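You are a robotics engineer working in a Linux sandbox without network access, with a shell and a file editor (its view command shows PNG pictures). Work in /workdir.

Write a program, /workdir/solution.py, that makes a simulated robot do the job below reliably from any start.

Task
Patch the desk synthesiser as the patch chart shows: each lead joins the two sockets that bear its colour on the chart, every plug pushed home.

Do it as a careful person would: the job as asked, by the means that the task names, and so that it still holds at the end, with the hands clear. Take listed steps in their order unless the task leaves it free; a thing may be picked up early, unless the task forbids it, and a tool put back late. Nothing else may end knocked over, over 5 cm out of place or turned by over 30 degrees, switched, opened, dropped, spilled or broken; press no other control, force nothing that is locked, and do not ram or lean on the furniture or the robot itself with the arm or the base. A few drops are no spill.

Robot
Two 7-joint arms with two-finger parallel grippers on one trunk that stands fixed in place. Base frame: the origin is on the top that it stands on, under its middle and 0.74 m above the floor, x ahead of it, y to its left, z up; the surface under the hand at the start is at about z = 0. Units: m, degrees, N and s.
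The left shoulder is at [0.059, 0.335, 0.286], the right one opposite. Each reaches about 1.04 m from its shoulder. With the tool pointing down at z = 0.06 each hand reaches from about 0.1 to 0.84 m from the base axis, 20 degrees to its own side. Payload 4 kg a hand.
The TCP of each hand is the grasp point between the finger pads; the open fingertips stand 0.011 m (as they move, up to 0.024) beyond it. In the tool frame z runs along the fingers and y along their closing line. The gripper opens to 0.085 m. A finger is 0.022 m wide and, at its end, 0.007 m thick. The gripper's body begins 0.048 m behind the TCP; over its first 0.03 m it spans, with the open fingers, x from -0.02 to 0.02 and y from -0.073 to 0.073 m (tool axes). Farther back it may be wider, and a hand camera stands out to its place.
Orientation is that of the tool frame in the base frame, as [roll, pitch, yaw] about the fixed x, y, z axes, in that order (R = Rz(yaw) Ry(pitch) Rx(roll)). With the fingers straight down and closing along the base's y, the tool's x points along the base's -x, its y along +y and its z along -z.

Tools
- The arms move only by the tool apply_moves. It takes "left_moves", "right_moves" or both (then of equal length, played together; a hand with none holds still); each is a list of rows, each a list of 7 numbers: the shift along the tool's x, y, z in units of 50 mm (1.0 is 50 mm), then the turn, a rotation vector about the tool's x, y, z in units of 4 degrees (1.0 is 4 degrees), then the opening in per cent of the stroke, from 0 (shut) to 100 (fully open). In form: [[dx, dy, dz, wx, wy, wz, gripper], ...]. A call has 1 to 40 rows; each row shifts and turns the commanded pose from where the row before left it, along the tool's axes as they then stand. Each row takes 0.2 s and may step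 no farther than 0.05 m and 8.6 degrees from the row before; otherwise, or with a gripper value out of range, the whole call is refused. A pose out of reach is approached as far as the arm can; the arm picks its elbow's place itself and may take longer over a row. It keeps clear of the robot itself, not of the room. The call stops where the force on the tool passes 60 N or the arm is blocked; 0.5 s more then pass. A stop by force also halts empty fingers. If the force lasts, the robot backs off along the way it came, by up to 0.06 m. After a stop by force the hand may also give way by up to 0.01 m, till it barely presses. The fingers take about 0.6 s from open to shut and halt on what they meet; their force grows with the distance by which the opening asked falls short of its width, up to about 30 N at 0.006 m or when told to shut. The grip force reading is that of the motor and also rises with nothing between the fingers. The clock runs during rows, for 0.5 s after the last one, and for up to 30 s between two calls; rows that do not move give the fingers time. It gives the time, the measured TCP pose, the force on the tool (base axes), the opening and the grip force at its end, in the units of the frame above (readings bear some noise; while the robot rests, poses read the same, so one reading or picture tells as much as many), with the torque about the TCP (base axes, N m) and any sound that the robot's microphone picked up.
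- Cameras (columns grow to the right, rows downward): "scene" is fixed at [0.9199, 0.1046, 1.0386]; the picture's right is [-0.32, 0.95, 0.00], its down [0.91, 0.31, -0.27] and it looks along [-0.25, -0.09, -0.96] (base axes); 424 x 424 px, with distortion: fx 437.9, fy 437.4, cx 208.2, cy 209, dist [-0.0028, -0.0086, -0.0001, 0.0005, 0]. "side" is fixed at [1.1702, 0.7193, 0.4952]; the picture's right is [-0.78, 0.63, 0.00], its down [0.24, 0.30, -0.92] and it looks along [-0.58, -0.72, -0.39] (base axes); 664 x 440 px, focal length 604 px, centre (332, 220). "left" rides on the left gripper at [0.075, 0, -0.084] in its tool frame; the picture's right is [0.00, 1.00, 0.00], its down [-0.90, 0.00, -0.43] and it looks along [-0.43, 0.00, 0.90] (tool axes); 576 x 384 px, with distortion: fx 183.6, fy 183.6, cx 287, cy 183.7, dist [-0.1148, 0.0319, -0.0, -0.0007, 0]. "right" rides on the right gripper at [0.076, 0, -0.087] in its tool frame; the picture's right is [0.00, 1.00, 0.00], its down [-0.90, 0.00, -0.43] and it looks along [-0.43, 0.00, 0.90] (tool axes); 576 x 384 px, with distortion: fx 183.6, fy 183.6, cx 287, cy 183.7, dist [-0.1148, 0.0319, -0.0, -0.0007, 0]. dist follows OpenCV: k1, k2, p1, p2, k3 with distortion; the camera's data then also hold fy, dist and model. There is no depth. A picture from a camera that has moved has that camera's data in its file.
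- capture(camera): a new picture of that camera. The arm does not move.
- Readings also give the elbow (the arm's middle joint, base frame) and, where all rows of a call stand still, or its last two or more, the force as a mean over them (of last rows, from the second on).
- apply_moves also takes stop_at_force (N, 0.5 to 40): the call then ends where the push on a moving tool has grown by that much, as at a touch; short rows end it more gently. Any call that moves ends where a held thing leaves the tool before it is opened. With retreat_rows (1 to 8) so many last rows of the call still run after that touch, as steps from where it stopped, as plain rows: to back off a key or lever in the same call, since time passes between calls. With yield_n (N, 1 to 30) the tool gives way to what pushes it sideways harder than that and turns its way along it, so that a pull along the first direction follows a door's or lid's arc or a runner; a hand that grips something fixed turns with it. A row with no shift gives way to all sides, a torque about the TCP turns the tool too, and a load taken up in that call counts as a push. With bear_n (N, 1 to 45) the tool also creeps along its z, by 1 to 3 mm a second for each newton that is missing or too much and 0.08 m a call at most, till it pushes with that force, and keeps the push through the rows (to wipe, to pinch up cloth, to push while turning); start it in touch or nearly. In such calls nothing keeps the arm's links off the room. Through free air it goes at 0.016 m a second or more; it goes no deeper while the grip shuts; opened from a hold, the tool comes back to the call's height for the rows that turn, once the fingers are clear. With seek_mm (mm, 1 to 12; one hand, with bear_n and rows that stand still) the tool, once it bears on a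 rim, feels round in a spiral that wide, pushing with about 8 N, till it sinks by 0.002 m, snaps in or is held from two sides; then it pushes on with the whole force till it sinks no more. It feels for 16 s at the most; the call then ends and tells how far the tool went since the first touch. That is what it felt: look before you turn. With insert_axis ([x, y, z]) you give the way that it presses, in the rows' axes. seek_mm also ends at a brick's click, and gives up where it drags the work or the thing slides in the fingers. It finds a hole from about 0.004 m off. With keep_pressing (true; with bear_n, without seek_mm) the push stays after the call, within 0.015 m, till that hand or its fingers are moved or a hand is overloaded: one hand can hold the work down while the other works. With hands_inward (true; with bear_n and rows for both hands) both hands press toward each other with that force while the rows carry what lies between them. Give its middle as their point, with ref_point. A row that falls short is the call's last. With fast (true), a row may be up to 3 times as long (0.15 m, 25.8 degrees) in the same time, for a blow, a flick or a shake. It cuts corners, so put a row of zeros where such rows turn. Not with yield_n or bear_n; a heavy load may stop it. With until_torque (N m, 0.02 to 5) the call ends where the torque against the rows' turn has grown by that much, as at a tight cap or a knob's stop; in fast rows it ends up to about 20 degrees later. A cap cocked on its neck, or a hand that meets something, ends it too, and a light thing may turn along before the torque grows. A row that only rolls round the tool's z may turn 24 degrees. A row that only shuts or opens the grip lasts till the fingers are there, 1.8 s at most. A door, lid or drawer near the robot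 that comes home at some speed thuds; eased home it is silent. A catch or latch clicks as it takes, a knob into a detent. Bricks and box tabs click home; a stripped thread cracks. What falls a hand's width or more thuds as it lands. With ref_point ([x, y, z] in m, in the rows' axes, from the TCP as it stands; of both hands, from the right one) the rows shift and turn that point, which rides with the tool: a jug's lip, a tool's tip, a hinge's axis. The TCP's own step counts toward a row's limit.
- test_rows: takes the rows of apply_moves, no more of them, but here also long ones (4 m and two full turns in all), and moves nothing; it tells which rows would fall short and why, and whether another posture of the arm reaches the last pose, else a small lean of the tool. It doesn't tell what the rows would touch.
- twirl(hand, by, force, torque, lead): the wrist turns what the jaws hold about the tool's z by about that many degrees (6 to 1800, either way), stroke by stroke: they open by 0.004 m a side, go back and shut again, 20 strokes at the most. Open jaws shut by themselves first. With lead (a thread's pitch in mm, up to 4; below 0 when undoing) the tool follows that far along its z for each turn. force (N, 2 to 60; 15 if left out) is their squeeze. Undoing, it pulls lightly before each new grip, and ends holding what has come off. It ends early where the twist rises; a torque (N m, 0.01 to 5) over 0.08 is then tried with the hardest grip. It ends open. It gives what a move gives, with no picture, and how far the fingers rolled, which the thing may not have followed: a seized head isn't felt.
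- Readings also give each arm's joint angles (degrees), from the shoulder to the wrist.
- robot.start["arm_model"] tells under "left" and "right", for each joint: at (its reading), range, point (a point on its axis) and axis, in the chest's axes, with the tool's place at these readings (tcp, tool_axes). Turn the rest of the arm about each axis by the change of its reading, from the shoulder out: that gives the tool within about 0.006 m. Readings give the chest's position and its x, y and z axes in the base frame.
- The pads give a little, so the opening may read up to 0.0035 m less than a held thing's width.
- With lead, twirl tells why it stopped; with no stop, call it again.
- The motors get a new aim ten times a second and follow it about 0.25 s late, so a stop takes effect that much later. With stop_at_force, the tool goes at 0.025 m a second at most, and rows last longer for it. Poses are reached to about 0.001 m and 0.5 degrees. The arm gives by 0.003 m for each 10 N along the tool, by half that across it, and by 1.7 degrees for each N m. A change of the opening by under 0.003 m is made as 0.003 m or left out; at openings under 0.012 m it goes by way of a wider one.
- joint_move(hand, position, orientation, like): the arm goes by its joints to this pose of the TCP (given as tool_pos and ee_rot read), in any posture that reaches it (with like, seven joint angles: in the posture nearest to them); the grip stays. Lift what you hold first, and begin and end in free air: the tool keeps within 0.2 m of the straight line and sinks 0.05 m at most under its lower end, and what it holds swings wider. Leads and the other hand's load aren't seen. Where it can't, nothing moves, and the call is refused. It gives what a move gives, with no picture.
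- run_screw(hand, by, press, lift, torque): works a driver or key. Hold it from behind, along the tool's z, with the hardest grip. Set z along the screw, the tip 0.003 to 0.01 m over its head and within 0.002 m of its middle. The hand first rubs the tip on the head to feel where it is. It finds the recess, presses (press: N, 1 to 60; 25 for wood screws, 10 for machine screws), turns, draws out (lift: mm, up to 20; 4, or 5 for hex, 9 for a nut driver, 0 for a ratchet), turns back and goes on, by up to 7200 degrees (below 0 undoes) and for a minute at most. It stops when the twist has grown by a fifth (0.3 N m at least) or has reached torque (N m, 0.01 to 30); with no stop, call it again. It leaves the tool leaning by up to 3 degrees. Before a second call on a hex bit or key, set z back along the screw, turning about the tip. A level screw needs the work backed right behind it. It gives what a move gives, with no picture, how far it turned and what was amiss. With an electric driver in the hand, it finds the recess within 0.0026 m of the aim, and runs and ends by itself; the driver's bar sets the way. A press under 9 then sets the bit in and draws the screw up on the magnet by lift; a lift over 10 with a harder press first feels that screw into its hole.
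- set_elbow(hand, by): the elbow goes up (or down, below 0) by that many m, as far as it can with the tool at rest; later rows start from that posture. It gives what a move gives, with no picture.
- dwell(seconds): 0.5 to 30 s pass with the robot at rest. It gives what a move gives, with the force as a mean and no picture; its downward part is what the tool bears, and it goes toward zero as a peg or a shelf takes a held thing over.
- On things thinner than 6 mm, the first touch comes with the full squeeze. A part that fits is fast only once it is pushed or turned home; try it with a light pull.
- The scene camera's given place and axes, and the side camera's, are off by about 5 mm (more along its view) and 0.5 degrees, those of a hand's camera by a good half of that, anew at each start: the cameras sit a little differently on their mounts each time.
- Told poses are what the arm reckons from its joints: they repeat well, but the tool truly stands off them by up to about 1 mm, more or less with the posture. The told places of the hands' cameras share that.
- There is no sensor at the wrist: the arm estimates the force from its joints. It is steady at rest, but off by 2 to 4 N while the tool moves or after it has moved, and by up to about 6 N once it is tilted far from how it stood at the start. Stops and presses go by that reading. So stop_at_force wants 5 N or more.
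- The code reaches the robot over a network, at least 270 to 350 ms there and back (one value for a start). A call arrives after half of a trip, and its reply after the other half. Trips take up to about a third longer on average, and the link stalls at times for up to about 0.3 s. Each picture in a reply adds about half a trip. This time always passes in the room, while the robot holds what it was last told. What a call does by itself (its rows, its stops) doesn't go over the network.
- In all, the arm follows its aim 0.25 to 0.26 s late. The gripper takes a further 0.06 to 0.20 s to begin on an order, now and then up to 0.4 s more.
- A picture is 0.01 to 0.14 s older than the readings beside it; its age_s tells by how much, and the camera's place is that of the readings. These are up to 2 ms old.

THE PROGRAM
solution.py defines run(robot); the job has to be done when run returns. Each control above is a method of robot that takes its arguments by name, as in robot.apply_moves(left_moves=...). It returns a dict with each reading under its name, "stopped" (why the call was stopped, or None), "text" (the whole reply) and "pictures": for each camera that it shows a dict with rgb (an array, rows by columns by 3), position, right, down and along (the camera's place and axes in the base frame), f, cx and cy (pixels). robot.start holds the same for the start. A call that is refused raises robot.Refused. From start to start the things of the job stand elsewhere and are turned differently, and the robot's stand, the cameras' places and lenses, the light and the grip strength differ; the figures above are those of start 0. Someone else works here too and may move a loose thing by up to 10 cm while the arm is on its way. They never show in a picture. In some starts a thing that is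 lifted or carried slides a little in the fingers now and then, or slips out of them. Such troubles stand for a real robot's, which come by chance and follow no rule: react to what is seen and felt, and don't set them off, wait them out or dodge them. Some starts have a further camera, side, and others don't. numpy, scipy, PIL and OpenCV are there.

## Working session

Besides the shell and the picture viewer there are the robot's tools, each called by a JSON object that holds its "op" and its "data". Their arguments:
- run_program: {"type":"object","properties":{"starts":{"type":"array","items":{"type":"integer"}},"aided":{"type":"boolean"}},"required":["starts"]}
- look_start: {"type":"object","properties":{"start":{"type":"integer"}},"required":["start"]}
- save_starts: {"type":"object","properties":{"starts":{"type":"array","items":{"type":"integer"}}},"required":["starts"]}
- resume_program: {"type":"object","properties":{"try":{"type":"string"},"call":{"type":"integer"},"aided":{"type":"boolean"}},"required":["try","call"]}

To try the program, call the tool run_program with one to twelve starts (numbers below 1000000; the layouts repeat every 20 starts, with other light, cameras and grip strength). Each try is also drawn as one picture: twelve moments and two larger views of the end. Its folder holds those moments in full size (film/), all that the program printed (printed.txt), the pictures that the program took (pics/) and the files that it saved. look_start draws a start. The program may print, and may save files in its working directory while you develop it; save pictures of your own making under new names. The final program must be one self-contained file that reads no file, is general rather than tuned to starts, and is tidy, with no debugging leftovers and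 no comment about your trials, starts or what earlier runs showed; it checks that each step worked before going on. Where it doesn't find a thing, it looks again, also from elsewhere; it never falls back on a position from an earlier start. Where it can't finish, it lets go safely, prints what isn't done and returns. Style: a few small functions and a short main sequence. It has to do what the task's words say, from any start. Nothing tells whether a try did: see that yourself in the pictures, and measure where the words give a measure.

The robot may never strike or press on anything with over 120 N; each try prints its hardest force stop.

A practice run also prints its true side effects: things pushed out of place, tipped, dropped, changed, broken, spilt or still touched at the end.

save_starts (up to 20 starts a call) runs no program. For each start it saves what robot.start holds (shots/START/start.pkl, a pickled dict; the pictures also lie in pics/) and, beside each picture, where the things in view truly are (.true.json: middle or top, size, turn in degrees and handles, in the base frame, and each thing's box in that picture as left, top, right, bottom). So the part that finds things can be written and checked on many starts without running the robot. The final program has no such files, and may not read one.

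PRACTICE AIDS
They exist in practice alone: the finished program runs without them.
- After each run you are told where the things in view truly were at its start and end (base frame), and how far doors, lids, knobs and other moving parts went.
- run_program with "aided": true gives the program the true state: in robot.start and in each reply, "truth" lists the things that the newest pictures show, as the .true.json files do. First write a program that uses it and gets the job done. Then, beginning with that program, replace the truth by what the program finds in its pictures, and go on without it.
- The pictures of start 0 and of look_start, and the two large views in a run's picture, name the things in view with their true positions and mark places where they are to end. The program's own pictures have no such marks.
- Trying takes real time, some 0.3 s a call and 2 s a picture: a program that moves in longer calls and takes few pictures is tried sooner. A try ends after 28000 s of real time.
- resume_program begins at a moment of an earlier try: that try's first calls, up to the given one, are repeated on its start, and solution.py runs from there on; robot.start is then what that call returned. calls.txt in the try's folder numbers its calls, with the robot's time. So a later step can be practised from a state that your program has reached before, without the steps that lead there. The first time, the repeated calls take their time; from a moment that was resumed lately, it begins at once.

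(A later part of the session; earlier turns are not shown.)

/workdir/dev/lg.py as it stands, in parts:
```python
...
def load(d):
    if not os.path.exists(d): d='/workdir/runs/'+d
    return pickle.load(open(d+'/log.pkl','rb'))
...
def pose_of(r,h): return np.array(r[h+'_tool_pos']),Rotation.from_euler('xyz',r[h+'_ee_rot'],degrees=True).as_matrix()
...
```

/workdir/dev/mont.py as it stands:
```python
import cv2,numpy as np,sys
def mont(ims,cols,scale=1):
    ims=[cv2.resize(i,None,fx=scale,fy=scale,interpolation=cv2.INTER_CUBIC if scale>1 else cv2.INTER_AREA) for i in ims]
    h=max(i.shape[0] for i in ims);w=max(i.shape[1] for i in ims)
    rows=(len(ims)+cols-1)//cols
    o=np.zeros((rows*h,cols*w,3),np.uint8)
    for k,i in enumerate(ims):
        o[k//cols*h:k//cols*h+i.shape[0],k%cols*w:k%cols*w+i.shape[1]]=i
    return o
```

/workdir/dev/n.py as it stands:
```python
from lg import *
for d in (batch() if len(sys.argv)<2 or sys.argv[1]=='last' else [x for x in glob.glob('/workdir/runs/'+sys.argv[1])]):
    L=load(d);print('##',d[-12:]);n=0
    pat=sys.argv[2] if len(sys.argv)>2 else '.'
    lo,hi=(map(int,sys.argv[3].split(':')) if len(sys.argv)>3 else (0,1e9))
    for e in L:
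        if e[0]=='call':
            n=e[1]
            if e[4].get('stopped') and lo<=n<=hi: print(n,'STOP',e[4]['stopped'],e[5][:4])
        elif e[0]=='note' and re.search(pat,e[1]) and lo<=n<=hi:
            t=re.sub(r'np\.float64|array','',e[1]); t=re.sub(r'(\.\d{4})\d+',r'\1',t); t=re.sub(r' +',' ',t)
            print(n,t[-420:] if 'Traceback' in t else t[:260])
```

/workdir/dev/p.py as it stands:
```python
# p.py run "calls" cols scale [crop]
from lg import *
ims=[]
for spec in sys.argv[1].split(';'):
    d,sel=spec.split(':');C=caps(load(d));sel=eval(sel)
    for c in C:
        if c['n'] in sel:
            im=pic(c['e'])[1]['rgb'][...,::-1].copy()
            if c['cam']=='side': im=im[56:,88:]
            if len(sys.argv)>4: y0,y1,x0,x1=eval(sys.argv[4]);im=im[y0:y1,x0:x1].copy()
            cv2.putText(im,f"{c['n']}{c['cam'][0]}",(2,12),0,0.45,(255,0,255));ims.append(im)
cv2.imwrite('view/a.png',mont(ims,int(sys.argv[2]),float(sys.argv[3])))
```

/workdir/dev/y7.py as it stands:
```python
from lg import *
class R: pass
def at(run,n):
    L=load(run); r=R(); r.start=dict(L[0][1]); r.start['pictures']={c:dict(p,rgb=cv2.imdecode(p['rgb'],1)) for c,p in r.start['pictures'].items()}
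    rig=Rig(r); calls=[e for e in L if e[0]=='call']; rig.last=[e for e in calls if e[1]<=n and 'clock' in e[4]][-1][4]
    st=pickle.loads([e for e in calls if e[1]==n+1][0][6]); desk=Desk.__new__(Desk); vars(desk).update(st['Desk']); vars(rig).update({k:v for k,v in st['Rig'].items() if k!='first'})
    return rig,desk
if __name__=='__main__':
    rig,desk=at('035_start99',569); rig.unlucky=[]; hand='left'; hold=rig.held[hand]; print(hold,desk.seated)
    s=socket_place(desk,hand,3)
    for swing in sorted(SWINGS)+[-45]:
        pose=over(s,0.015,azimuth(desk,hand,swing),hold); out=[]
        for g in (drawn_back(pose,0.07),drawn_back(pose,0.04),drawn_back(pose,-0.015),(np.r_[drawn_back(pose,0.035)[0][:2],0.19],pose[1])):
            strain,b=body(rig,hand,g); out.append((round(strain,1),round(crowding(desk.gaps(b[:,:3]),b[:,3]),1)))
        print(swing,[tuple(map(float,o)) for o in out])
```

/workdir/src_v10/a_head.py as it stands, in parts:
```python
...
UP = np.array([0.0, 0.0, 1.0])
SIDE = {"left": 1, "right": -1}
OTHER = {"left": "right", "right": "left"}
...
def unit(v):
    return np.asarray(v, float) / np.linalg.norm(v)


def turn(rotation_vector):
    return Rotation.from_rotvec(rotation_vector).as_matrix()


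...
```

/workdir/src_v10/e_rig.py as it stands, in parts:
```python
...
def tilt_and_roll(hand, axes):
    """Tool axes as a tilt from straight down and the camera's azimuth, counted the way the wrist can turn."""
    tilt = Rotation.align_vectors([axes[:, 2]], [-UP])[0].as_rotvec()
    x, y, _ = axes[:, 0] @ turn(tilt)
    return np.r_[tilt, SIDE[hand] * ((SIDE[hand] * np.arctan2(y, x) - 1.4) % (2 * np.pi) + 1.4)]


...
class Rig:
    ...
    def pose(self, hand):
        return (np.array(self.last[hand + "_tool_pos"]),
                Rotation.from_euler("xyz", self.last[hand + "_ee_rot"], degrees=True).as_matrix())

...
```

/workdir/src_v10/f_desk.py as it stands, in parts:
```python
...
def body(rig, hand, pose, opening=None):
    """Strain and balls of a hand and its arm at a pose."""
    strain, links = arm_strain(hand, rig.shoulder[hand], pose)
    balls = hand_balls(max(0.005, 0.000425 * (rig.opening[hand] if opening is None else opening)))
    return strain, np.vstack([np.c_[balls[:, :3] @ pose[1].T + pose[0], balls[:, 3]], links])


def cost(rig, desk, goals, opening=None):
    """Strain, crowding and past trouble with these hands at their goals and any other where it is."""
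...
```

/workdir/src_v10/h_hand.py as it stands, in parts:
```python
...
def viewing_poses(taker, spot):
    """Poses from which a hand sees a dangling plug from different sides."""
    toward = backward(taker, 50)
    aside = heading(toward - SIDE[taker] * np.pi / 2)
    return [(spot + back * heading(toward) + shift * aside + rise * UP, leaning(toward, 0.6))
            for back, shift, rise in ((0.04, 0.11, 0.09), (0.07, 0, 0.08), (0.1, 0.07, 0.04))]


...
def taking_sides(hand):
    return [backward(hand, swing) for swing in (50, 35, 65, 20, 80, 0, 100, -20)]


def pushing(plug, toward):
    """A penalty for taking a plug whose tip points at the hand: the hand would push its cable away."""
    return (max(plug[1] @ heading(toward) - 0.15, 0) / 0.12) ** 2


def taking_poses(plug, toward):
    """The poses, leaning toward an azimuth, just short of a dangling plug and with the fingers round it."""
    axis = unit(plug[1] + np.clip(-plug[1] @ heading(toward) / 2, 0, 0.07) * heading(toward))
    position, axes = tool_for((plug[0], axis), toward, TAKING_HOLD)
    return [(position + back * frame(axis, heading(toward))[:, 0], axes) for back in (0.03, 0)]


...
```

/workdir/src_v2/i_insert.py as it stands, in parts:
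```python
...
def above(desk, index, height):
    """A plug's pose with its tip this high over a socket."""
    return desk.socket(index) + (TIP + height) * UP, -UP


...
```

View /workdir/view/a.png

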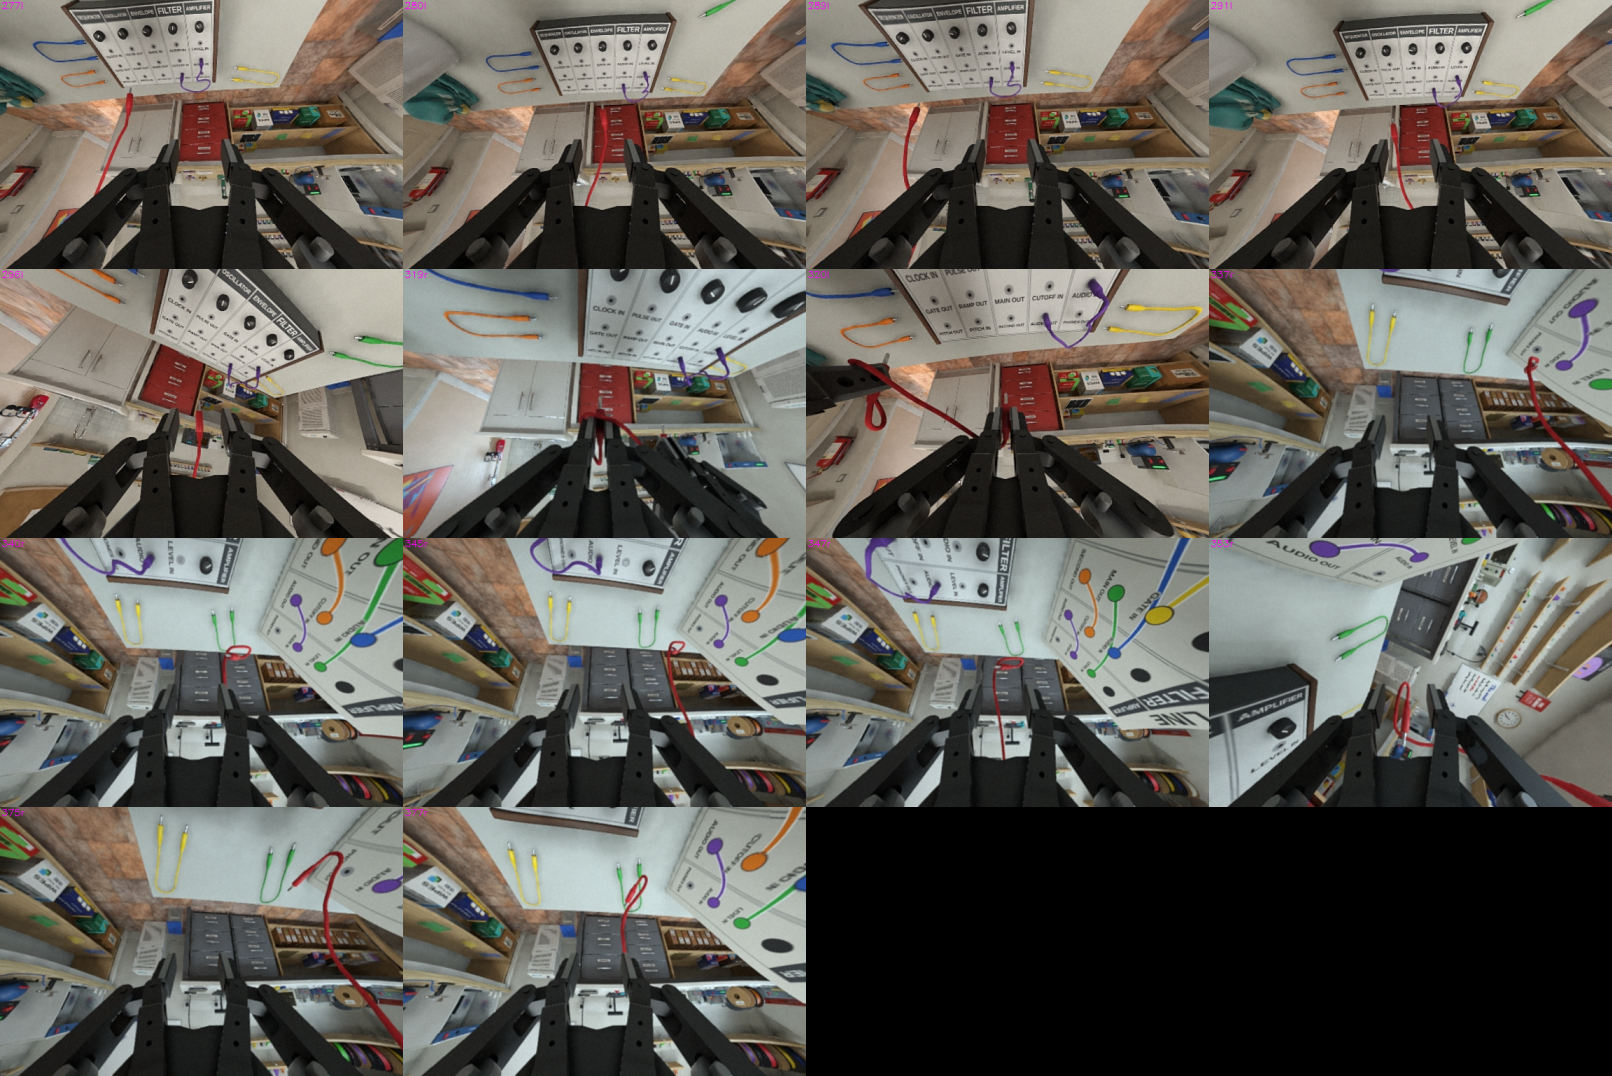

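```bash
cd /workdir && cat > dev/z7.py <<'E'
from lg import *
L=load(sys.argv[1]); lo,hi=map(int,sys.argv[2].split(':'))
for e in L:
    if e[0]=='call' and lo<=e[1]<=hi and e[2] in('apply_moves',):
        s=f"{e[1]} {'<'.join(e[5][1:6])[:48]:48}"
        for h in SIDE:
            p,a=pose_of(e[4],h); t=tilt_and_roll(h,a)
            s+=f" {h[0].upper()}{np.round(1000*p).astype(int)} az{np.degrees(t[3]):.0f} tilt{np.degrees(np.linalg.norm(t[:3])):.0f} w{1000*e[4][h+'_gripper_width']:.1f}"
        print(s)
E
python3 dev/z7.py 045_start375 250:322; cat dev/z3.py; for r in 045_start355 045_start395 039_start315 038_start275 038_start295; do python3 dev/n.py $r 'turn kink|TROUBLE|====' | cut -c1-80; done
```

```text
252 glide<move<take_up<take_dangling<hand_over       L[541 205 414] az312 tilt17 w9.6 R[577 126 173] az-132 tilt43 w41.9
253 grip<close_on_plug<take_dangling<hand_over<take_ L[541 205 414] az312 tilt17 w9.6 R[577 126 173] az-132 tilt43 w9.6
255 glide<move<take_up<side_by_side<hand_over        L[590 217 270] az300 tilt37 w9.6 R[590  86 270] az-150 tilt37 w9.6
258 glide<move<take_up<side_by_side<let_dangle       L[590 216 270] az300 tilt37 w9.6 R[590  86 271] az-150 tilt37 w9.6
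260 glide<move<take_up<side_by_side<let_dangle       L[481  79 270] az300 tilt37 w9.6 R[481 -52 270] az-150 tilt37 w9.6
263 glide<move<take_up<side_by_side<let_dangle       L[426  10 270] az300 tilt37 w9.6 R[ 426 -120  270] az-150 tilt37 w9.6
266 glide<move<take_up<drop_plug<let_dangle          L[421 -10 286] az284 tilt39 w9.6 R[368 -87 423] az-160 tilt22 w9.6
268 glide<move<take_up<drop_plug<let_dangle          L[419 -16 291] az280 tilt40 w9.6 R[354 -78 463] az-162 tilt17 w9.6
269 grip<drop_plug<let_dangle<hand_over<take_both    L[420 -16 291] az280 tilt40 w43.2 R[354 -78 463] az-162 tilt17 w9.6
270 glide<move<drop_plug<let_dangle<hand_over        L[408  44 310] az280 tilt40 w43.2 R[354 -78 463] az-162 tilt17 w9.6
273 glide<move<find_dangling<hand_over<take_both     L[456  45 322] az186 tilt35 w43.2 R[354 -78 463] az-162 tilt17 w9.6
275 glide<move<find_dangling<hand_over<take_both     L[485  46 329] az130 tilt34 w43.2 R[354 -78 463] az-162 tilt17 w9.6
278 glide<move<find_dangling<hand_over<take_both     L[382  -1 320] az130 tilt34 w43.2 R[354 -78 463] az-162 tilt17 w9.6
282 glide<move<take_up<turn_kink<hand_over           L[419  12 314] az130 tilt34 w43.2 R[388 -99 463] az-259 tilt11 w9.6
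284 glide<move<take_up<turn_kink<hand_over           L[460  27 306] az130 tilt35 w43.2 R[ 426 -123  463] az-368 tilt13 w9.6
286 glide<move<take_up<turn_kink<hand_over           L[481  33 303] az130 tilt34 w43.2 R[ 445 -133  463] az-422 tilt17 w9.6
288 glide<move<find_dangling<hand_over<take_both     L[482  33 303] az130 tilt34 w43.2 R[ 445 -133  463] az-422 tilt17 w9.6
290 glide<move<find_dangling<hand_over<take_both     L[377 -13 292] az130 tilt35 w43.2 R[ 445 -133  463] az-422 tilt17 w9.6
293 glide<move<take_dangling<hand_over<take_both     L[368 -35 269] az148 tilt40 w43.2 R[ 445 -133  463] az-422 tilt17 w9.6
295 glide<move<take_dangling<hand_over<take_both     L[358 -56 243] az165 tilt46 w43.2 R[ 445 -133  463] az-422 tilt17 w9.6
298 glide<move<take_up<take_dangling<hand_over       L[386 -66 242] az166 tilt47 w42.9 R[ 445 -133  463] az-422 tilt17 w9.6
299 grip<close_on_plug<take_dangling<hand_over<take_ L[386 -66 243] az166 tilt47 w9.6 R[ 445 -133  463] az-422 tilt17 w9.6
301 glide<move<take_up<side_by_side<hand_over        L[401 -38 253] az160 tilt43 w9.6 R[ 438 -128  391] az-320 tilt18 w9.6
302 glide<move<take_up<side_by_side<hand_over        L[412 -16 260] az156 tilt41 w9.6 R[ 433 -124  336] az-242 tilt26 w9.3
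304 glide<move<take_up<side_by_side<hand_over        L[427  11 270] az150 tilt37 w9.6 R[ 426 -119  270] az-150 tilt37 w9.3
307 glide<move<take_up<side_by_side<patch            L[408 -86 270] az150 tilt26 w9.6 R[ 408 -216  271] az-150 tilt26 w9.3
309 glide<move<take_up<side_by_side<patch            L[408 -90 270] az150 tilt26 w9.6 R[ 407 -220  270] az-150 tilt26 w9.3
311 glide<move<take_up<inspect<patch                 L[416 -93 265] az148 tilt27 w9.6 R[ 400 -212  262] az-158 tilt25 w9.3
312 glide<move<take_up<inspect<patch                 L[425 -97 260] az144 tilt28 w9.6 R[ 393 -200  254] az-168 tilt26 w9.3
314 glide<move<take_up<inspect<patch                 L[ 437 -101  253] az140 tilt30 w9.6 R[ 383 -188  243] az-180 tilt29 w9.3
316 glide<move<take_up<inspect<patch                 L[ 472 -115  231] az128 tilt37 w9.6 R[ 352 -151  210] az-217 tilt44 w9.3
322 glide<move<take_up<side_by_side<let_dangle       L[445 -94 249] az138 tilt32 w9.6 R[ 379 -172  238] az-186 tilt30 w9.3
from y7 import *
# how often would the kink be turned, and is there a way?
rows=pickle.load(open('dev/takes.pkl','rb'))
import collections
out=collections.Counter()
for d in sys.argv[1:]:
    L=load(d); n=0; first=None
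    for e in L:
        if e[0]=='call': n=e[1]; stack=e[5]
        if e[0]=='note':
            m=re.match(r'take (\w+) (\[.*?\]) (\[.*?\])',e[1])
            if m and 'find_dangling' in stack:
                h=m[1]; plug=(np.array(eval(m[2])),unit(eval(m[3])))
                rig,desk=at(d,n); rig.reaches=lambda r: True
                cs=[cost(rig,desk,{h:taking_poses(plug,s)[1]})+pushing(plug,s) for s in taking_sides(h)]
                s=f"{d} {n} {h} {plug[1].round(2)} sides {len(cs)} best {min(cs+[99]):.1f}"
                if min(cs+[99])>1.2:
                    G=turn_kink.__globals__; notes_=[]; G['note']=lambda *a: notes_.append(a); rig.move=lambda *a: None; rig.wait=lambda *a: None
                    try: turn_kink(rig,desk,OTHER[h],plug)
                    except Trouble: pass
                    s+=f" TURN {notes_[:1]}"
                if min(cs)>0.15: print(s,np.round(cs,1),[round(cost(rig,desk,{h:p}),1) for p in viewing_poses(h,plug[0])[:2]], round(cost(rig,desk,{OTHER[h]:rig.pose(OTHER[h])}),1))
## 045_start355
61 ===== purple 101.3
191 ===== red 328.6
255 TROUBLE patch the plug slipped in the left hand 458.1
355 ===== orange 635.4
497 ===== green 897.8
606 ===== blue 1112.4
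765 ===== yellow 1411.3
839 STOP stopped in row 3 (left hand): the held thing left the tool; the command
839 TROUBLE patch the plug slipped in the left hand 1553.6
878 TROUBLE patch the plug sits badly in the right hand 1623.8
## 045_start395
62 ===== purple 103.7
191 ===== red 330.5
298 TROUBLE patch the plug sits badly in the right hand 532.2
318 turn kink
423 ===== orange 762.9
568 ===== green 1030.8
679 ===== blue 1249.3
835 ===== yellow 1542.0
## 039_start315
61 ===== purple 104.5
187 ===== red 325.5
339 ===== orange 612.0
398 STOP stopped in row 10 (left hand): the held thing left the tool; the comman
398 TROUBLE patch the plug slipped in the left hand 737.4
489 ===== green 902.0
603 ===== blue 1121.7
669 STOP stopped in row 10 (left hand): the held thing left the tool; the comman
669 TROUBLE patch the plug slipped in the left hand 1256.4
765 ===== yellow 1433.1
## 038_start275
58 ===== purple 97.8
66 STOP stopped in row 5 (left hand): the force on the tool changed by as much a
66 TROUBLE patch something is in the way to the plug 109.4
171 STOP stopped in row 20 (left hand): the force on the tool changed by as much
200 ===== red 350.1
261 TROUBLE patch the plug slipped in the left hand 476.5
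361 ===== orange 649.6
417 STOP stopped in row 13 (left hand): the held thing left the tool; the comman
417 TROUBLE patch the plug slipped in the left hand 761.9
530 ===== green 967.1
638 ===== blue 1176.8
693 TROUBLE patch the plug slipped in the right hand 1293.9
743 TROUBLE patch the dangling plug was missed 1374.6
767 TROUBLE patch the dangling plug was missed 1420.8
785 TROUBLE patch the dangling plug was missed 1461.2
812 TROUBLE patch the dangling plug was missed 1514.2
835 TROUBLE patch the dangling plug was missed 1559.2
854 TROUBLE patch the dangling plug was missed 1600.1
869 ===== blue 1659.3
881 TROUBLE patch the plug is no longer where it lay 1689.8
899 TROUBLE patch the plug is no longer where it lay 1746.9
920 TROUBLE patch the plug was not gripped 1808.0
974 STOP stopped in row 10 (left hand): the held thing left the tool; the comman
974 TROUBLE patch the plug slipped in the left hand 1930.6
985 TROUBLE patch no way for the hands is clear 1958.5
1106 ===== yellow 2182.2
## 038_start295
62 ===== purple 108.8
197 ===== red 353.9
293 TROUBLE patch the plug sits badly in the right hand 550.8
315 TROUBLE patch no way for the hands is clear 589.5
327 TROUBLE patch no way for the hands is clear 623.1
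361 TROUBLE patch the plug sits badly in the right hand 690.9
398 TROUBLE patch the dangling plug was missed 757.0
449 TROUBLE patch the plug sits badly in the right hand 851.7
488 TROUBLE patch the dangling plug was missed 920.3
509 ===== red 989.5
664 ===== orange 1298.6
808 ===== green 1576.8
856 STOP stopped in row 13 (right hand): the held thing left the tool; the comma
856 TROUBLE patch the plug slipped in the right hand 1687.9
899 TROUBLE patch the plug sits badly in the right hand 1773.8
936 TROUBLE patch the plug sits badly in the right hand 1834.1
1030 ===== blue 2016.0
1089 STOP stopped in row 9 (left hand): the held thing left the tool; the comman
1089 TROUBLE patch the plug slipped in the left hand 2146.7
1184 ===== yellow 2345.8
```

```bash
cd /workdir && python3 dev/n.py 045_start375 'hold|dangling|take|turn|TROUBLE' 945:1250 | cut -c1-120; python3 dev/z7.py 045_start375 990:1066 | cut -c1-150
```

```text
## 045_start375
961 dangling 0.9555 [0.012, 0.003, -0.009] [0.0, 0.0, -1.0]
961 take right [0.6025, 0.153, 0.1536] [0.0514, 0.1341, -0.9896]
964 take right [0.6028, 0.1534, 0.1524] [0.0666, 0.15, -0.9864]
995 dangling 0.9718 [-0.018, 0.009, 0.009] [0.0895, 0.155, -0.9838]
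995 take left [0.4078, -0.0452, 0.253] [0.0445, 0.1005, -0.9939]
999 take left [0.4078, -0.0452, 0.2524] [0.0407, 0.0453, -0.9981]
1013 hold right 0.0 [12, 9] [-13.6, 43.7, 44.0] [-12.3, 42.9, 44.9]
1015 TROUBLE patch the plug slipped in the right hand 2056.8
1037 dangling 0.9711 [-0.012, -0.009, 0.0] [-0.2571, -0.4453, -0.8577]
1037 take right [0.5487, 0.1143, 0.158] [-0.2604, -0.4381, -0.8604]
1037 turn kink
1047 dangling 0.9329 [-0.003, 0.006, 0.0] [-0.5799, 0.3138, -0.7518]
1047 take right [0.5485, 0.1206, 0.1584] [-0.4043, 0.4354, -0.8044]
1050 take right [0.5484, 0.1222, 0.1565] [-0.3606, 0.4631, -0.8096]
1061 STOP stopped in row 7 (left hand): the held thing left the tool; the commanded pose is now the measured one ['play'
1061 TROUBLE patch the plug slipped in the left hand 2146.0
1077 dangling 0.9586 [-0.06, 0.021, 0.045] [0.7516, -0.2207, -0.6216]
1077 take left [0.3685, -0.0309, 0.2839] [0.7616, -0.1694, -0.6255]
1077 turn kink
1088 dangling 0.9841 [0.0, 0.0, 0.0] [0.9521, 0.0, -0.3058]
1088 take left [0.3695, -0.0343, 0.2814] [0.8507, -0.2412, -0.4671]
1088 TROUBLE patch no way for the hands is clear 2200.9
1098 dangling 0.9221 [-0.051, 0.021, 0.042] [0.6429, -0.6037, -0.4713]
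1098 take left [0.3711, -0.0332, 0.2832] [0.5866, -0.6016, -0.5421]
1106 take left [0.3713, -0.0327, 0.2833] [0.5789, -0.6016, -0.5504]
1111 TROUBLE patch the dangling plug was missed 2259.9
1126 dangling 0.8355 [-0.06, 0.018, 0.039] [0.659, -0.4235, -0.6216]
1126 take left [0.3946, -0.0633, 0.2778] [0.6016, -0.4217, -0.6784]
1126 turn kink
1137 dangling 0.9575 [0.006, -0.009, -0.006] [0.9264, 0.2196, -0.3058]
1137 take left [0.3986, -0.0726, 0.2724] [0.9494, 0.0485, -0.3104]
1137 TROUBLE patch no way for the hands is clear 2323.6
1148 dangling 0.7691 [-0.054, 0.012, 0.033] [0.513, -0.592, -0.6216]
1148 take left [0.3991, -0.0709, 0.2738] [0.4457, -0.6793, -0.583]
1154 take left [0.3994, -0.0691, 0.2747] [0.467, -0.6618, -0.5865]
1179 hold right 0.8 [11, 9] [-13.6, 43.7, 44.0] [-9.4, 43.6, 50.9]
1184 hold left 0.0 [9, 0] [-13.6, 43.7, 44.0] [-14.9, 43.9, 42.2]
1188 hold left 0.0 [9, 2] [-14.9, 43.9, 42.2] [-18.4, 45.8, 44.8]
1206 TROUBLE patch the plug no longer stands in its socket 2459.4
1236 dangling 0.9996 [-0.054, 0.009, -0.021] [0.7833, 0.0, -0.6216]
1236 take left [0.3971, -0.0756, 0.2212] [0.7307, -0.0576, -0.6803]
1246 STOP stopped in row 4 (left hand): the arm was blocked (upper arm on something outside); the commanded pose is now 
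1246 TROUBLE patch a move was stopped: stopped in row 4 (left hand): the arm was blocked (upper arm on something outside
990 glide<move<find_dangling<hand_over<take_both     L[485  47 329] az130 tilt34 w43.2 R[354 -78 463] az-162 tilt17 w9.3
993 glide<move<find_dangling<hand_over<take_both     L[381  -2 320] az130 tilt34 w43.2 R[354 -78 463] az-162 tilt17 w9.3
997 glide<move<take_dangling<hand_over<take_both     L[376 -12 272] az128 tilt42 w43.2 R[354 -78 463] az-162 tilt17 w9.3
1001 glide<move<take_up<take_dangling<hand_over       L[397 -33 270] az129 tilt43 w42.9 R[354 -78 463] az-162 tilt17 w9.3
1002 grip<close_on_plug<take_dangling<hand_over<take_ L[397 -33 270] az129 tilt44 w9.6 R[354 -78 463] az-162 tilt17 w9.3
1004 glide<move<take_up<side_by_side<hand_over        L[426  11 270] az150 tilt37 w9.6 R[ 426 -119  270] az-150 tilt37 w9.3
1006 glide<move<take_up<side_by_side<patch            L[426  11 270] az150 tilt37 w9.6 R[ 426 -119  270] az-150 tilt37 w9.3
1008 glide<move<take_up<inspect<patch                 L[441 -11 258] az144 tilt37 w9.6 R[ 406 -115  252] az-164 tilt36 w9.3
1009 glide<move<take_up<inspect<patch                 L[478 -60 232] az127 tilt37 w9.6 R[ 355 -102  210] az-197 tilt44 w9.3
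1015 glide<move<take_up<inspect<patch                 L[442  40 209] az113 tilt44 w9.6 R[393 -78 232] az-187 tilt37 w2.9
1017 glide<move<take_up<side_by_side<let_dangle       L[429  44 242] az133 tilt38 w9.6 R[407 -82 253] az-167 tilt36 w2.9
1019 glide<move<take_up<side_by_side<let_dangle       L[418  46 270] az150 tilt37 w9.6 R[418 -84 270] az-150 tilt37 w2.9
1023 glide<move<take_up<side_by_side<let_dangle       L[525 154 269] az150 tilt37 w9.6 R[526  24 269] az-150 tilt37 w2.9
1025 glide<move<take_up<side_by_side<let_dangle       L[561 188 270] az150 tilt37 w9.6 R[562  59 270] az-150 tilt37 w2.9
1027 glide<move<take_up<drop_plug<let_dangle          L[487 148 383] az162 tilt17 w9.6 R[561 124 215] az-130 tilt40 w2.9
1029 grip<drop_plug<let_dangle<hand_over<take_both    L[487 148 383] az162 tilt17 w9.6 R[561 124 215] az-130 tilt40 w42.9
1030 glide<move<drop_plug<let_dangle<hand_over        L[487 148 383] az162 tilt17 w9.6 R[522  78 230] az-130 tilt40 w42.9
1032 glide<move<find_dangling<hand_over<take_both     L[487 148 383] az162 tilt17 w9.6 R[620  22 250] az-130 tilt35 w42.9
1035 glide<move<find_dangling<hand_over<take_both     L[487 148 383] az162 tilt17 w9.6 R[515  71 240] az-130 tilt35 w42.9
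1039 glide<move<take_up<turn_kink<hand_over           L[544 160 383] az303 tilt11 w9.3 R[564  39 244] az-130 tilt35 w42.9
1041 glide<move<take_up<turn_kink<hand_over           L[592 168 383] az422 tilt17 w9.6 R[608  12 248] az-130 tilt35 w42.9
1044 glide<move<find_dangling<hand_over<take_both     L[593 168 383] az422 tilt17 w9.3 R[607  13 248] az-130 tilt34 w42.9
1046 glide<move<find_dangling<hand_over<take_both     L[593 168 383] az422 tilt17 w9.3 R[503  61 239] az-130 tilt35 w42.9
1049 glide<move<take_dangling<hand_over<take_both     L[593 168 383] az422 tilt17 w9.3 R[518  84 175] az-158 tilt51 w42.9
1052 glide<move<take_up<take_dangling<hand_over       L[593 168 383] az422 tilt17 w9.3 R[542 104 172] az-159 tilt53 w42.9
1053 grip<close_on_plug<take_dangling<hand_over<take_ L[593 168 383] az422 tilt17 w9.3 R[542 105 171] az-159 tilt53 w9.6
1055 glide<move<take_up<side_by_side<hand_over        L[577 180 327] az286 tilt21 w9.3 R[552  82 221] az-154 tilt43 w9.6
1057 glide<move<take_up<side_by_side<hand_over        L[563 188 278] az167 tilt35 w9.6 R[560  62 264] az-151 tilt38 w9.6
1059 glide<move<take_up<side_by_side<hand_over        L[561 190 270] az150 tilt37 w9.6 R[561  59 271] az-150 tilt37 w9.6
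1061 glide<move<take_up<side_by_side<patch            L[489  95 270] az150 tilt37 w0.0 R[490 -36 269] az-150 tilt37 w9.6
1062 grip<let_go<back_off<persist<see_to              L[489  95 270] az150 tilt37 w25.9 R[490 -36 269] az-150 tilt37 w9.6
1063 let_go<back_off<persist<see_to<run               L[470 106 298] az150 tilt37 w25.9 R[490 -36 269] az-150 tilt37 w9.6
1065 glide<move<travel<park<let_dangle                L[480 500 340] az266 tilt0 w42.9 R[490 -36 269] az-150 tilt37 w9.6
1066 glide<move<travel<carry<let_dangle               L[480 500 340] az266 tilt0 w42.9 R[489 -36 410] az-150 tilt37 w9.6
```

```bash
cd /workdir && python3 dev/p.py "045_start375:range(985,1140)" 4 0.7
```

```text
(no output)
```

View /workdir/view/a.png

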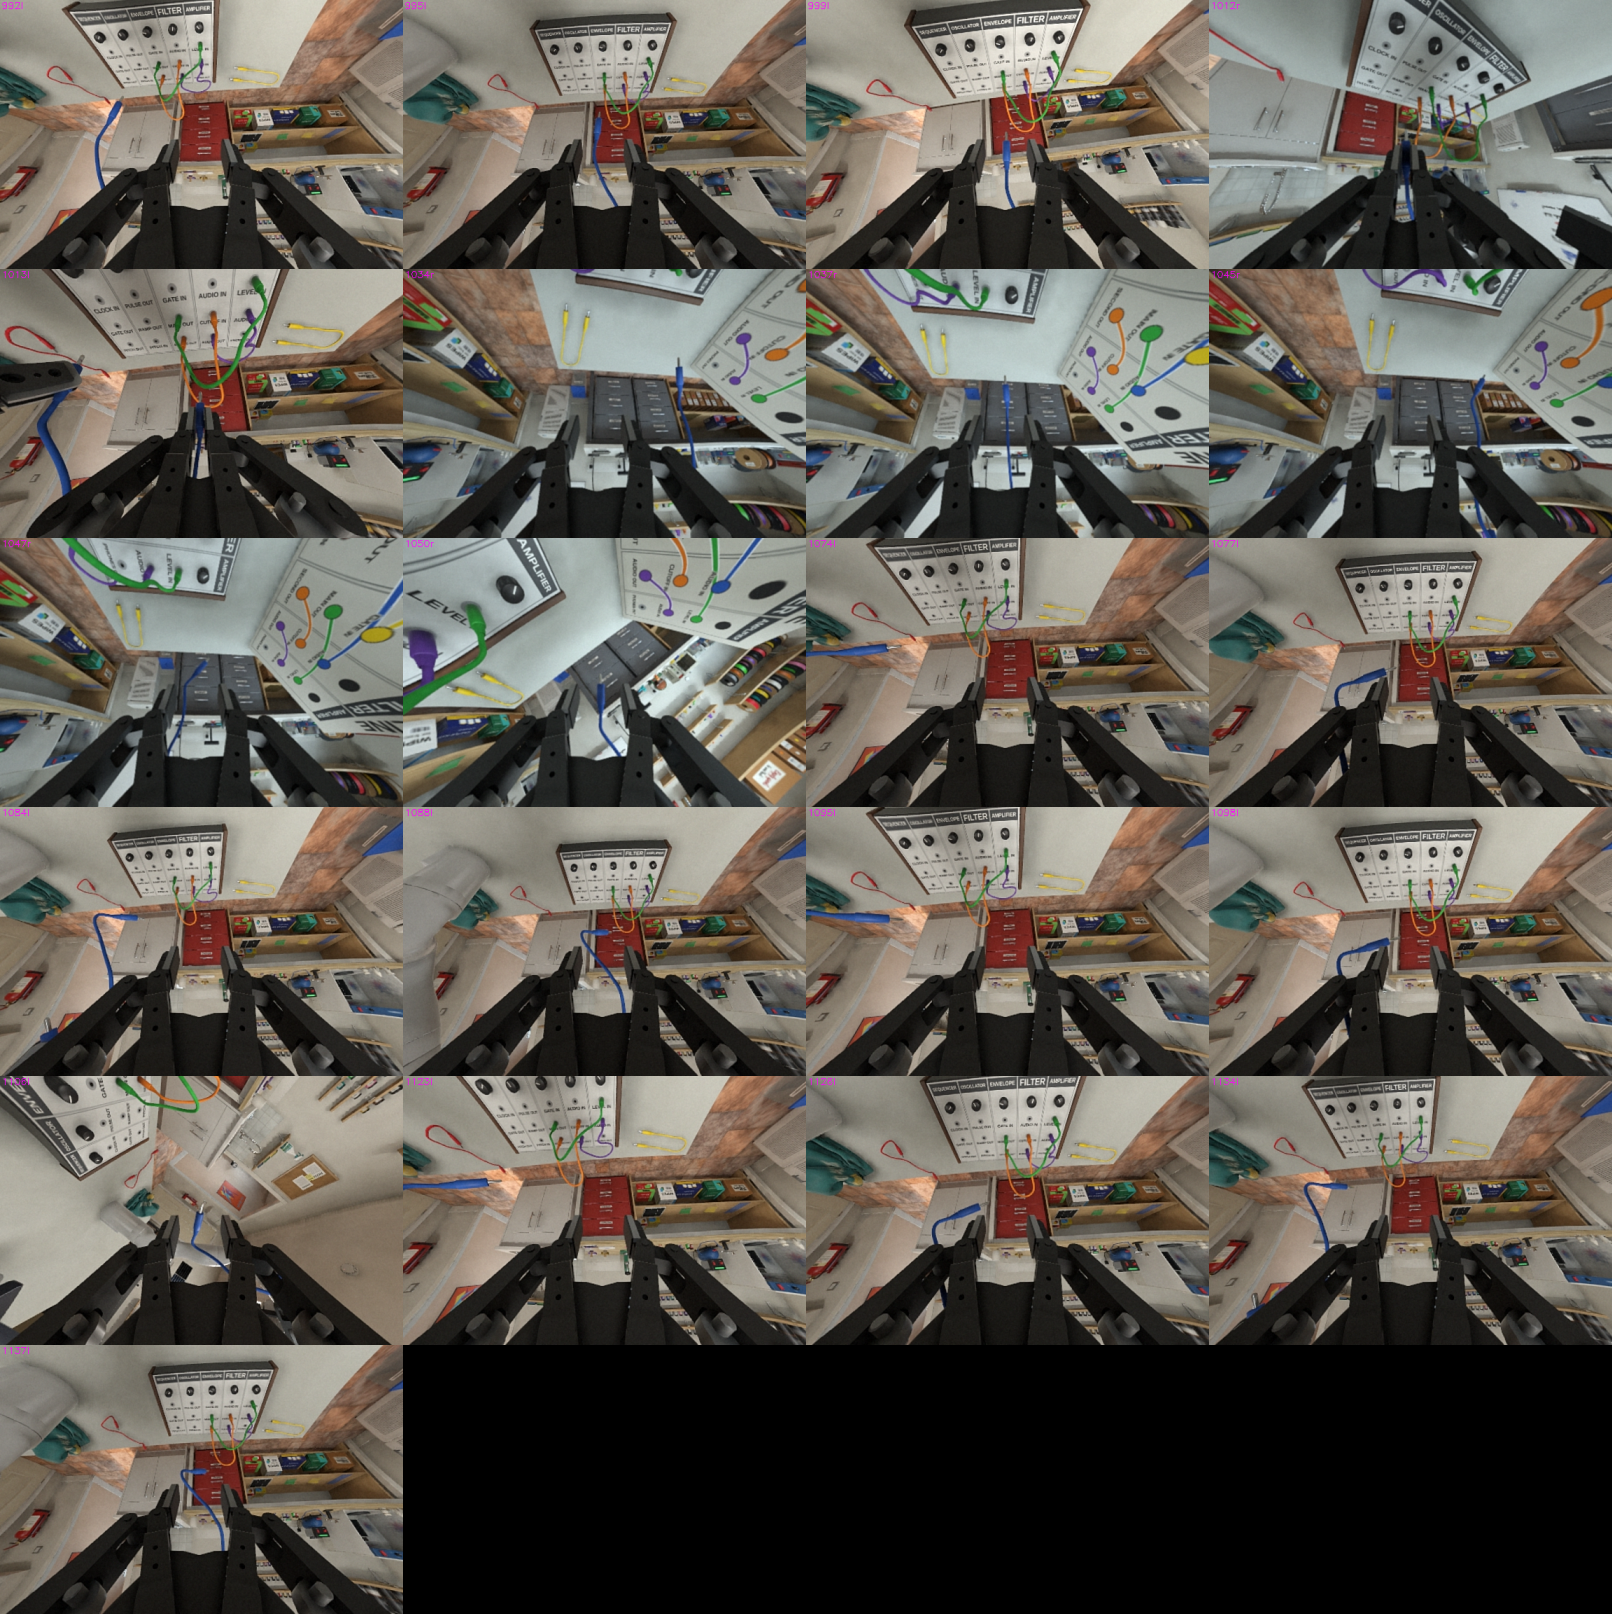

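```bash
cd /workdir && cat > dev/z8.py <<'E'
from y7 import *
for d,n,taker,plug in (('045_start375',280,'left',([0.4227, -0.0677, 0.213],[-0.2675, 0.373, -0.8884])),('045_start375',1037,'right',([0.5487, 0.1143, 0.158],[-0.2604, -0.4381, -0.8604])),('045_start375',1077,'left',([0.3685, -0.0309, 0.2839],[0.7616, -0.1694, -0.6255]))):
    rig,desk=at(d,n); plug=(np.array(plug[0]),unit(plug[1])); holder=OTHER[taker]; position,axes=rig.pose(holder)
    print(d,n,'sides',[(round(cost(rig,desk,{taker:taking_poses(plug,s)[1]}),1),round(pushing(plug,s),1)) for s in taking_sides(taker)])
    for angle in sorted(range(-175,176,25)):
        spin=turn(np.radians(angle)*UP); turned,above=(plug[0],spin@plug[1]),(plug[0]+spin@(position-plug[0]),spin@axes)
        true=np.degrees(tilt_and_roll(holder,above[1])[3]-tilt_and_roll(holder,axes)[3])
        v=[round(float(cost(rig,desk,{holder:above,taker:p})),1) for p in viewing_poses(taker,plug[0])[:2]]
        t=[round(float(max(cost(rig,desk,{holder:above,taker:p}) for p in taking_poses(turned,s))+pushing(turned,s)),1) for s in taking_sides(taker)]
        print(angle,round(true),'strain',round(body(rig,holder,above)[0],1),v,t)
E
python3 dev/z8.py | sed 's/np.float64//g'
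```

```text
045_start375 280 sides [((63.5), (6.6)), ((174.0), (5.6)), ((0.8), (6.3)), ((141.2), (3.6)), ((2.7), (4.8)), ((86.7), (1.0)), ((6.0), (2.0)), ((44.7), 0.0)]
-175 -175 strain 10.9 [11.0, 10.9] [76.2, 69.4, 81.5, 61.7, 84.2, 11.5, 11.9, 11.1]
-150 -150 strain 11.1 [11.3, 11.1] [81.8, 73.9, 89.3, 12.7, 12.5, 12.6, 19.5, 11.9]
-125 -125 strain 9.8 [10.2, 9.8] [84.9, 76.0, 94.8, 11.1, 10.5, 11.5, 17.5, 29.1]
-100 -100 strain 6.5 [72.5, 6.5] [6.9, 6.9, 7.1, 15.6, 6.6, 10.1, 24.6, 34.0]
-75 -75 strain 3.0 [18.3, 39.7] [8.3, 23.8, 11.3, 77.8, 66.7, 139.7, 1399.7, 53.4]
-50 -50 strain 1.4 [1.6, 28.3] [94.2, 82.6, 307.9, 104.7, 2034.8, 152.9, 353.5, 129.9]
-25 -25 strain 0.5 [0.7, 0.5] [1384.7, 209.4, 1803.0, 154.3, 70.7, 117.6, 11.4, 77.4]
0 0 strain 0.0 [0.2, 0.0] [339.1, 2266.9, 7.2, 806.2, 7.7, 243.0, 8.4, 198.3]
25 25 strain 0.2 [0.4, 0.2] [5.8, 12.7, 5.1, 970.0, 5.4, 1511.5, 7.4, 448.4]
50 50 strain 2.3 [2.5, 2.3] [4.6, 6.5, 4.8, 8.3, 7.3, 340.9, 10.7, 2135.5]
75 75 strain 6.1 [6.2, 6.1] [6.2, 6.9, 9.0, 8.8, 12.6, 11.5, 16.3, 74.1]
100 -260 strain 2.5 [2.7, 2.5] [2.9, 2.7, 6.6, 2.7, 12.9, 4.6, 16.8, 7.4]
125 -235 strain 3.1 [3.3, 3.1] [4.4, 4.1, 58.1, 3.8, 30.5, 3.1, 22.8, 4.5]
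150 -210 strain 7.7 [7.8, 7.7] [67.2, 64.3, 69.1, 60.0, 57.3, 7.8, 7.9, 7.7]
175 -185 strain 10.3 [10.5, 10.3] [73.6, 67.8, 78.0, 60.9, 76.7, 10.8, 10.8, 10.5]
045_start375 1037 sides [((71.6), (8.7)), ((170.2), (6.9)), ((2.1), (8.9)), ((155.4), (4.2)), ((4.1), (7.4)), ((72.6), (0.8)), ((9.8), (3.9)), ((6.7), 0.0)]
-175 185 strain 11.1 [11.6, 11.1] [72.4, 11.9, 76.3, 11.3, 61.6, 11.1, 11.3, 11.1]
-150 210 strain 9.4 [9.9, 9.4] [10.8, 10.0, 61.4, 9.5, 45.9, 9.4, 9.8, 9.5]
-125 235 strain 6.8 [7.2, 6.8] [7.7, 6.9, 35.1, 6.8, 26.4, 7.0, 24.8, 9.7]
-100 260 strain 2.5 [3.0, 2.5] [3.6, 2.5, 8.3, 3.2, 12.1, 6.4, 15.6, 10.0]
-75 -75 strain 8.7 [9.2, 8.7] [10.2, 10.8, 12.9, 13.5, 15.7, 16.7, 18.5, 96.9]
-50 -50 strain 4.3 [4.7, 4.3] [9.2, 11.0, 8.8, 12.8, 10.0, 325.5, 13.2, 1835.4]
-25 -25 strain 1.1 [1.6, 1.1] [9.9, 22.2, 9.4, 790.3, 9.0, 1448.6, 10.9, 146.2]
0 0 strain 0.0 [0.5, 0.0] [321.8, 1790.2, 11.0, 959.5, 11.5, 129.6, 13.8, 9.7]
25 25 strain 0.0 [0.5, 0.0] [1413.9, 265.1, 1380.6, 88.6, 91.4, 40.1, 15.6, 5.1]
50 50 strain 0.1 [0.6, 25.3] [72.0, 23.9, 515.7, 15.5, 1792.2, 15.4, 330.8, 9.2]
75 75 strain 0.8 [4.7, 235.5] [0.8, 0.8, 3.2, 0.8, 83.3, 4.6, 1435.3, 62.3]
100 100 strain 2.9 [103.2, 58.4] [2.9, 2.9, 2.9, 2.9, 2.9, 20.0, 35.2, 75.4]
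125 125 strain 7.3 [41.1, 7.5] [7.7, 7.5, 7.6, 7.3, 7.4, 19.5, 13.7, 55.9]
150 150 strain 10.0 [13.1, 10.0] [11.2, 10.7, 13.1, 10.2, 91.3, 10.3, 13.1, 12.6]
175 175 strain 11.2 [11.7, 11.2] [12.9, 12.1, 81.8, 11.4, 68.9, 11.2, 11.4, 11.2]
045_start375 1077 sides [((78.7), 0.0), ((80.0), 0.0), ((86.5), 0.0), ((102.2), 0.0), ((3.8), 0.0), ((11.3), 0.0), ((2.1), 0.0), ((7.9), 0.0)]
-175 -175 strain 8.0 [32.7, 9.2] [52.1, 876.6, 16.2, 4769.6, 13.1, 513.4, 14.4, 383.4]
-150 -150 strain 7.5 [33.7, 110.2] [11.7, 19.0, 12.2, 97.4, 13.8, 3814.8, 16.2, 821.3]
-125 -125 strain 5.7 [97.6, 300.3] [13.8, 8.5, 15.1, 8.9, 18.1, 48.2, 21.5, 2091.3]
-100 -100 strain 3.8 [20.2, 122.4] [43.7, 46.1, 40.9, 49.5, 8.1, 55.1, 32.3, 25.7]
-75 -75 strain 2.5 [2.8, 76.7] [58.4, 48.2, 48.6, 45.9, 77.0, 43.5, 2.5, 3.8]
-50 -50 strain 1.4 [1.8, 3.5] [104.5, 97.8, 91.5, 49.2, 75.2, 39.3, 1.6, 4.5]
-25 -25 strain 0.5 [0.8, 0.6] [101.8, 127.5, 28.2, 104.2, 22.8, 16.7, 1.8, 7.4]
0 0 strain 0.0 [0.3, 0.0] [81.2, 100.9, 86.6, 123.1, 4.8, 12.1, 2.4, 8.6]
25 25 strain 0.2 [0.5, 0.2] [82.9, 76.1, 90.6, 75.5, 3.0, 11.1, 13.3, 8.1]
50 50 strain 1.9 [2.2, 1.9] [4.7, 6.8, 3.1, 8.9, 5.3, 9.8, 23.9, 9.6]
75 75 strain 4.9 [5.2, 4.9] [8.6, 8.2, 13.2, 8.6, 20.3, 9.5, 31.3, 10.9]
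100 -260 strain 3.0 [3.3, 3.0] [16.5, 9.8, 23.7, 6.2, 44.2, 7.0, 3418.8, 56.6]
125 -235 strain 3.0 [3.3, 3.0] [28.4, 22.5, 452.6, 45.6, 4752.7, 153.1, 325.7, 250.7]
150 -210 strain 4.7 [10.7, 4.7] [3428.5, 242.0, 2087.1, 257.5, 99.4, 397.6, 15.6, 206.6]
175 -185 strain 7.2 [30.5, 7.4] [277.2, 3808.0, 31.7, 1636.4, 14.5, 487.8, 13.1, 184.1]
```

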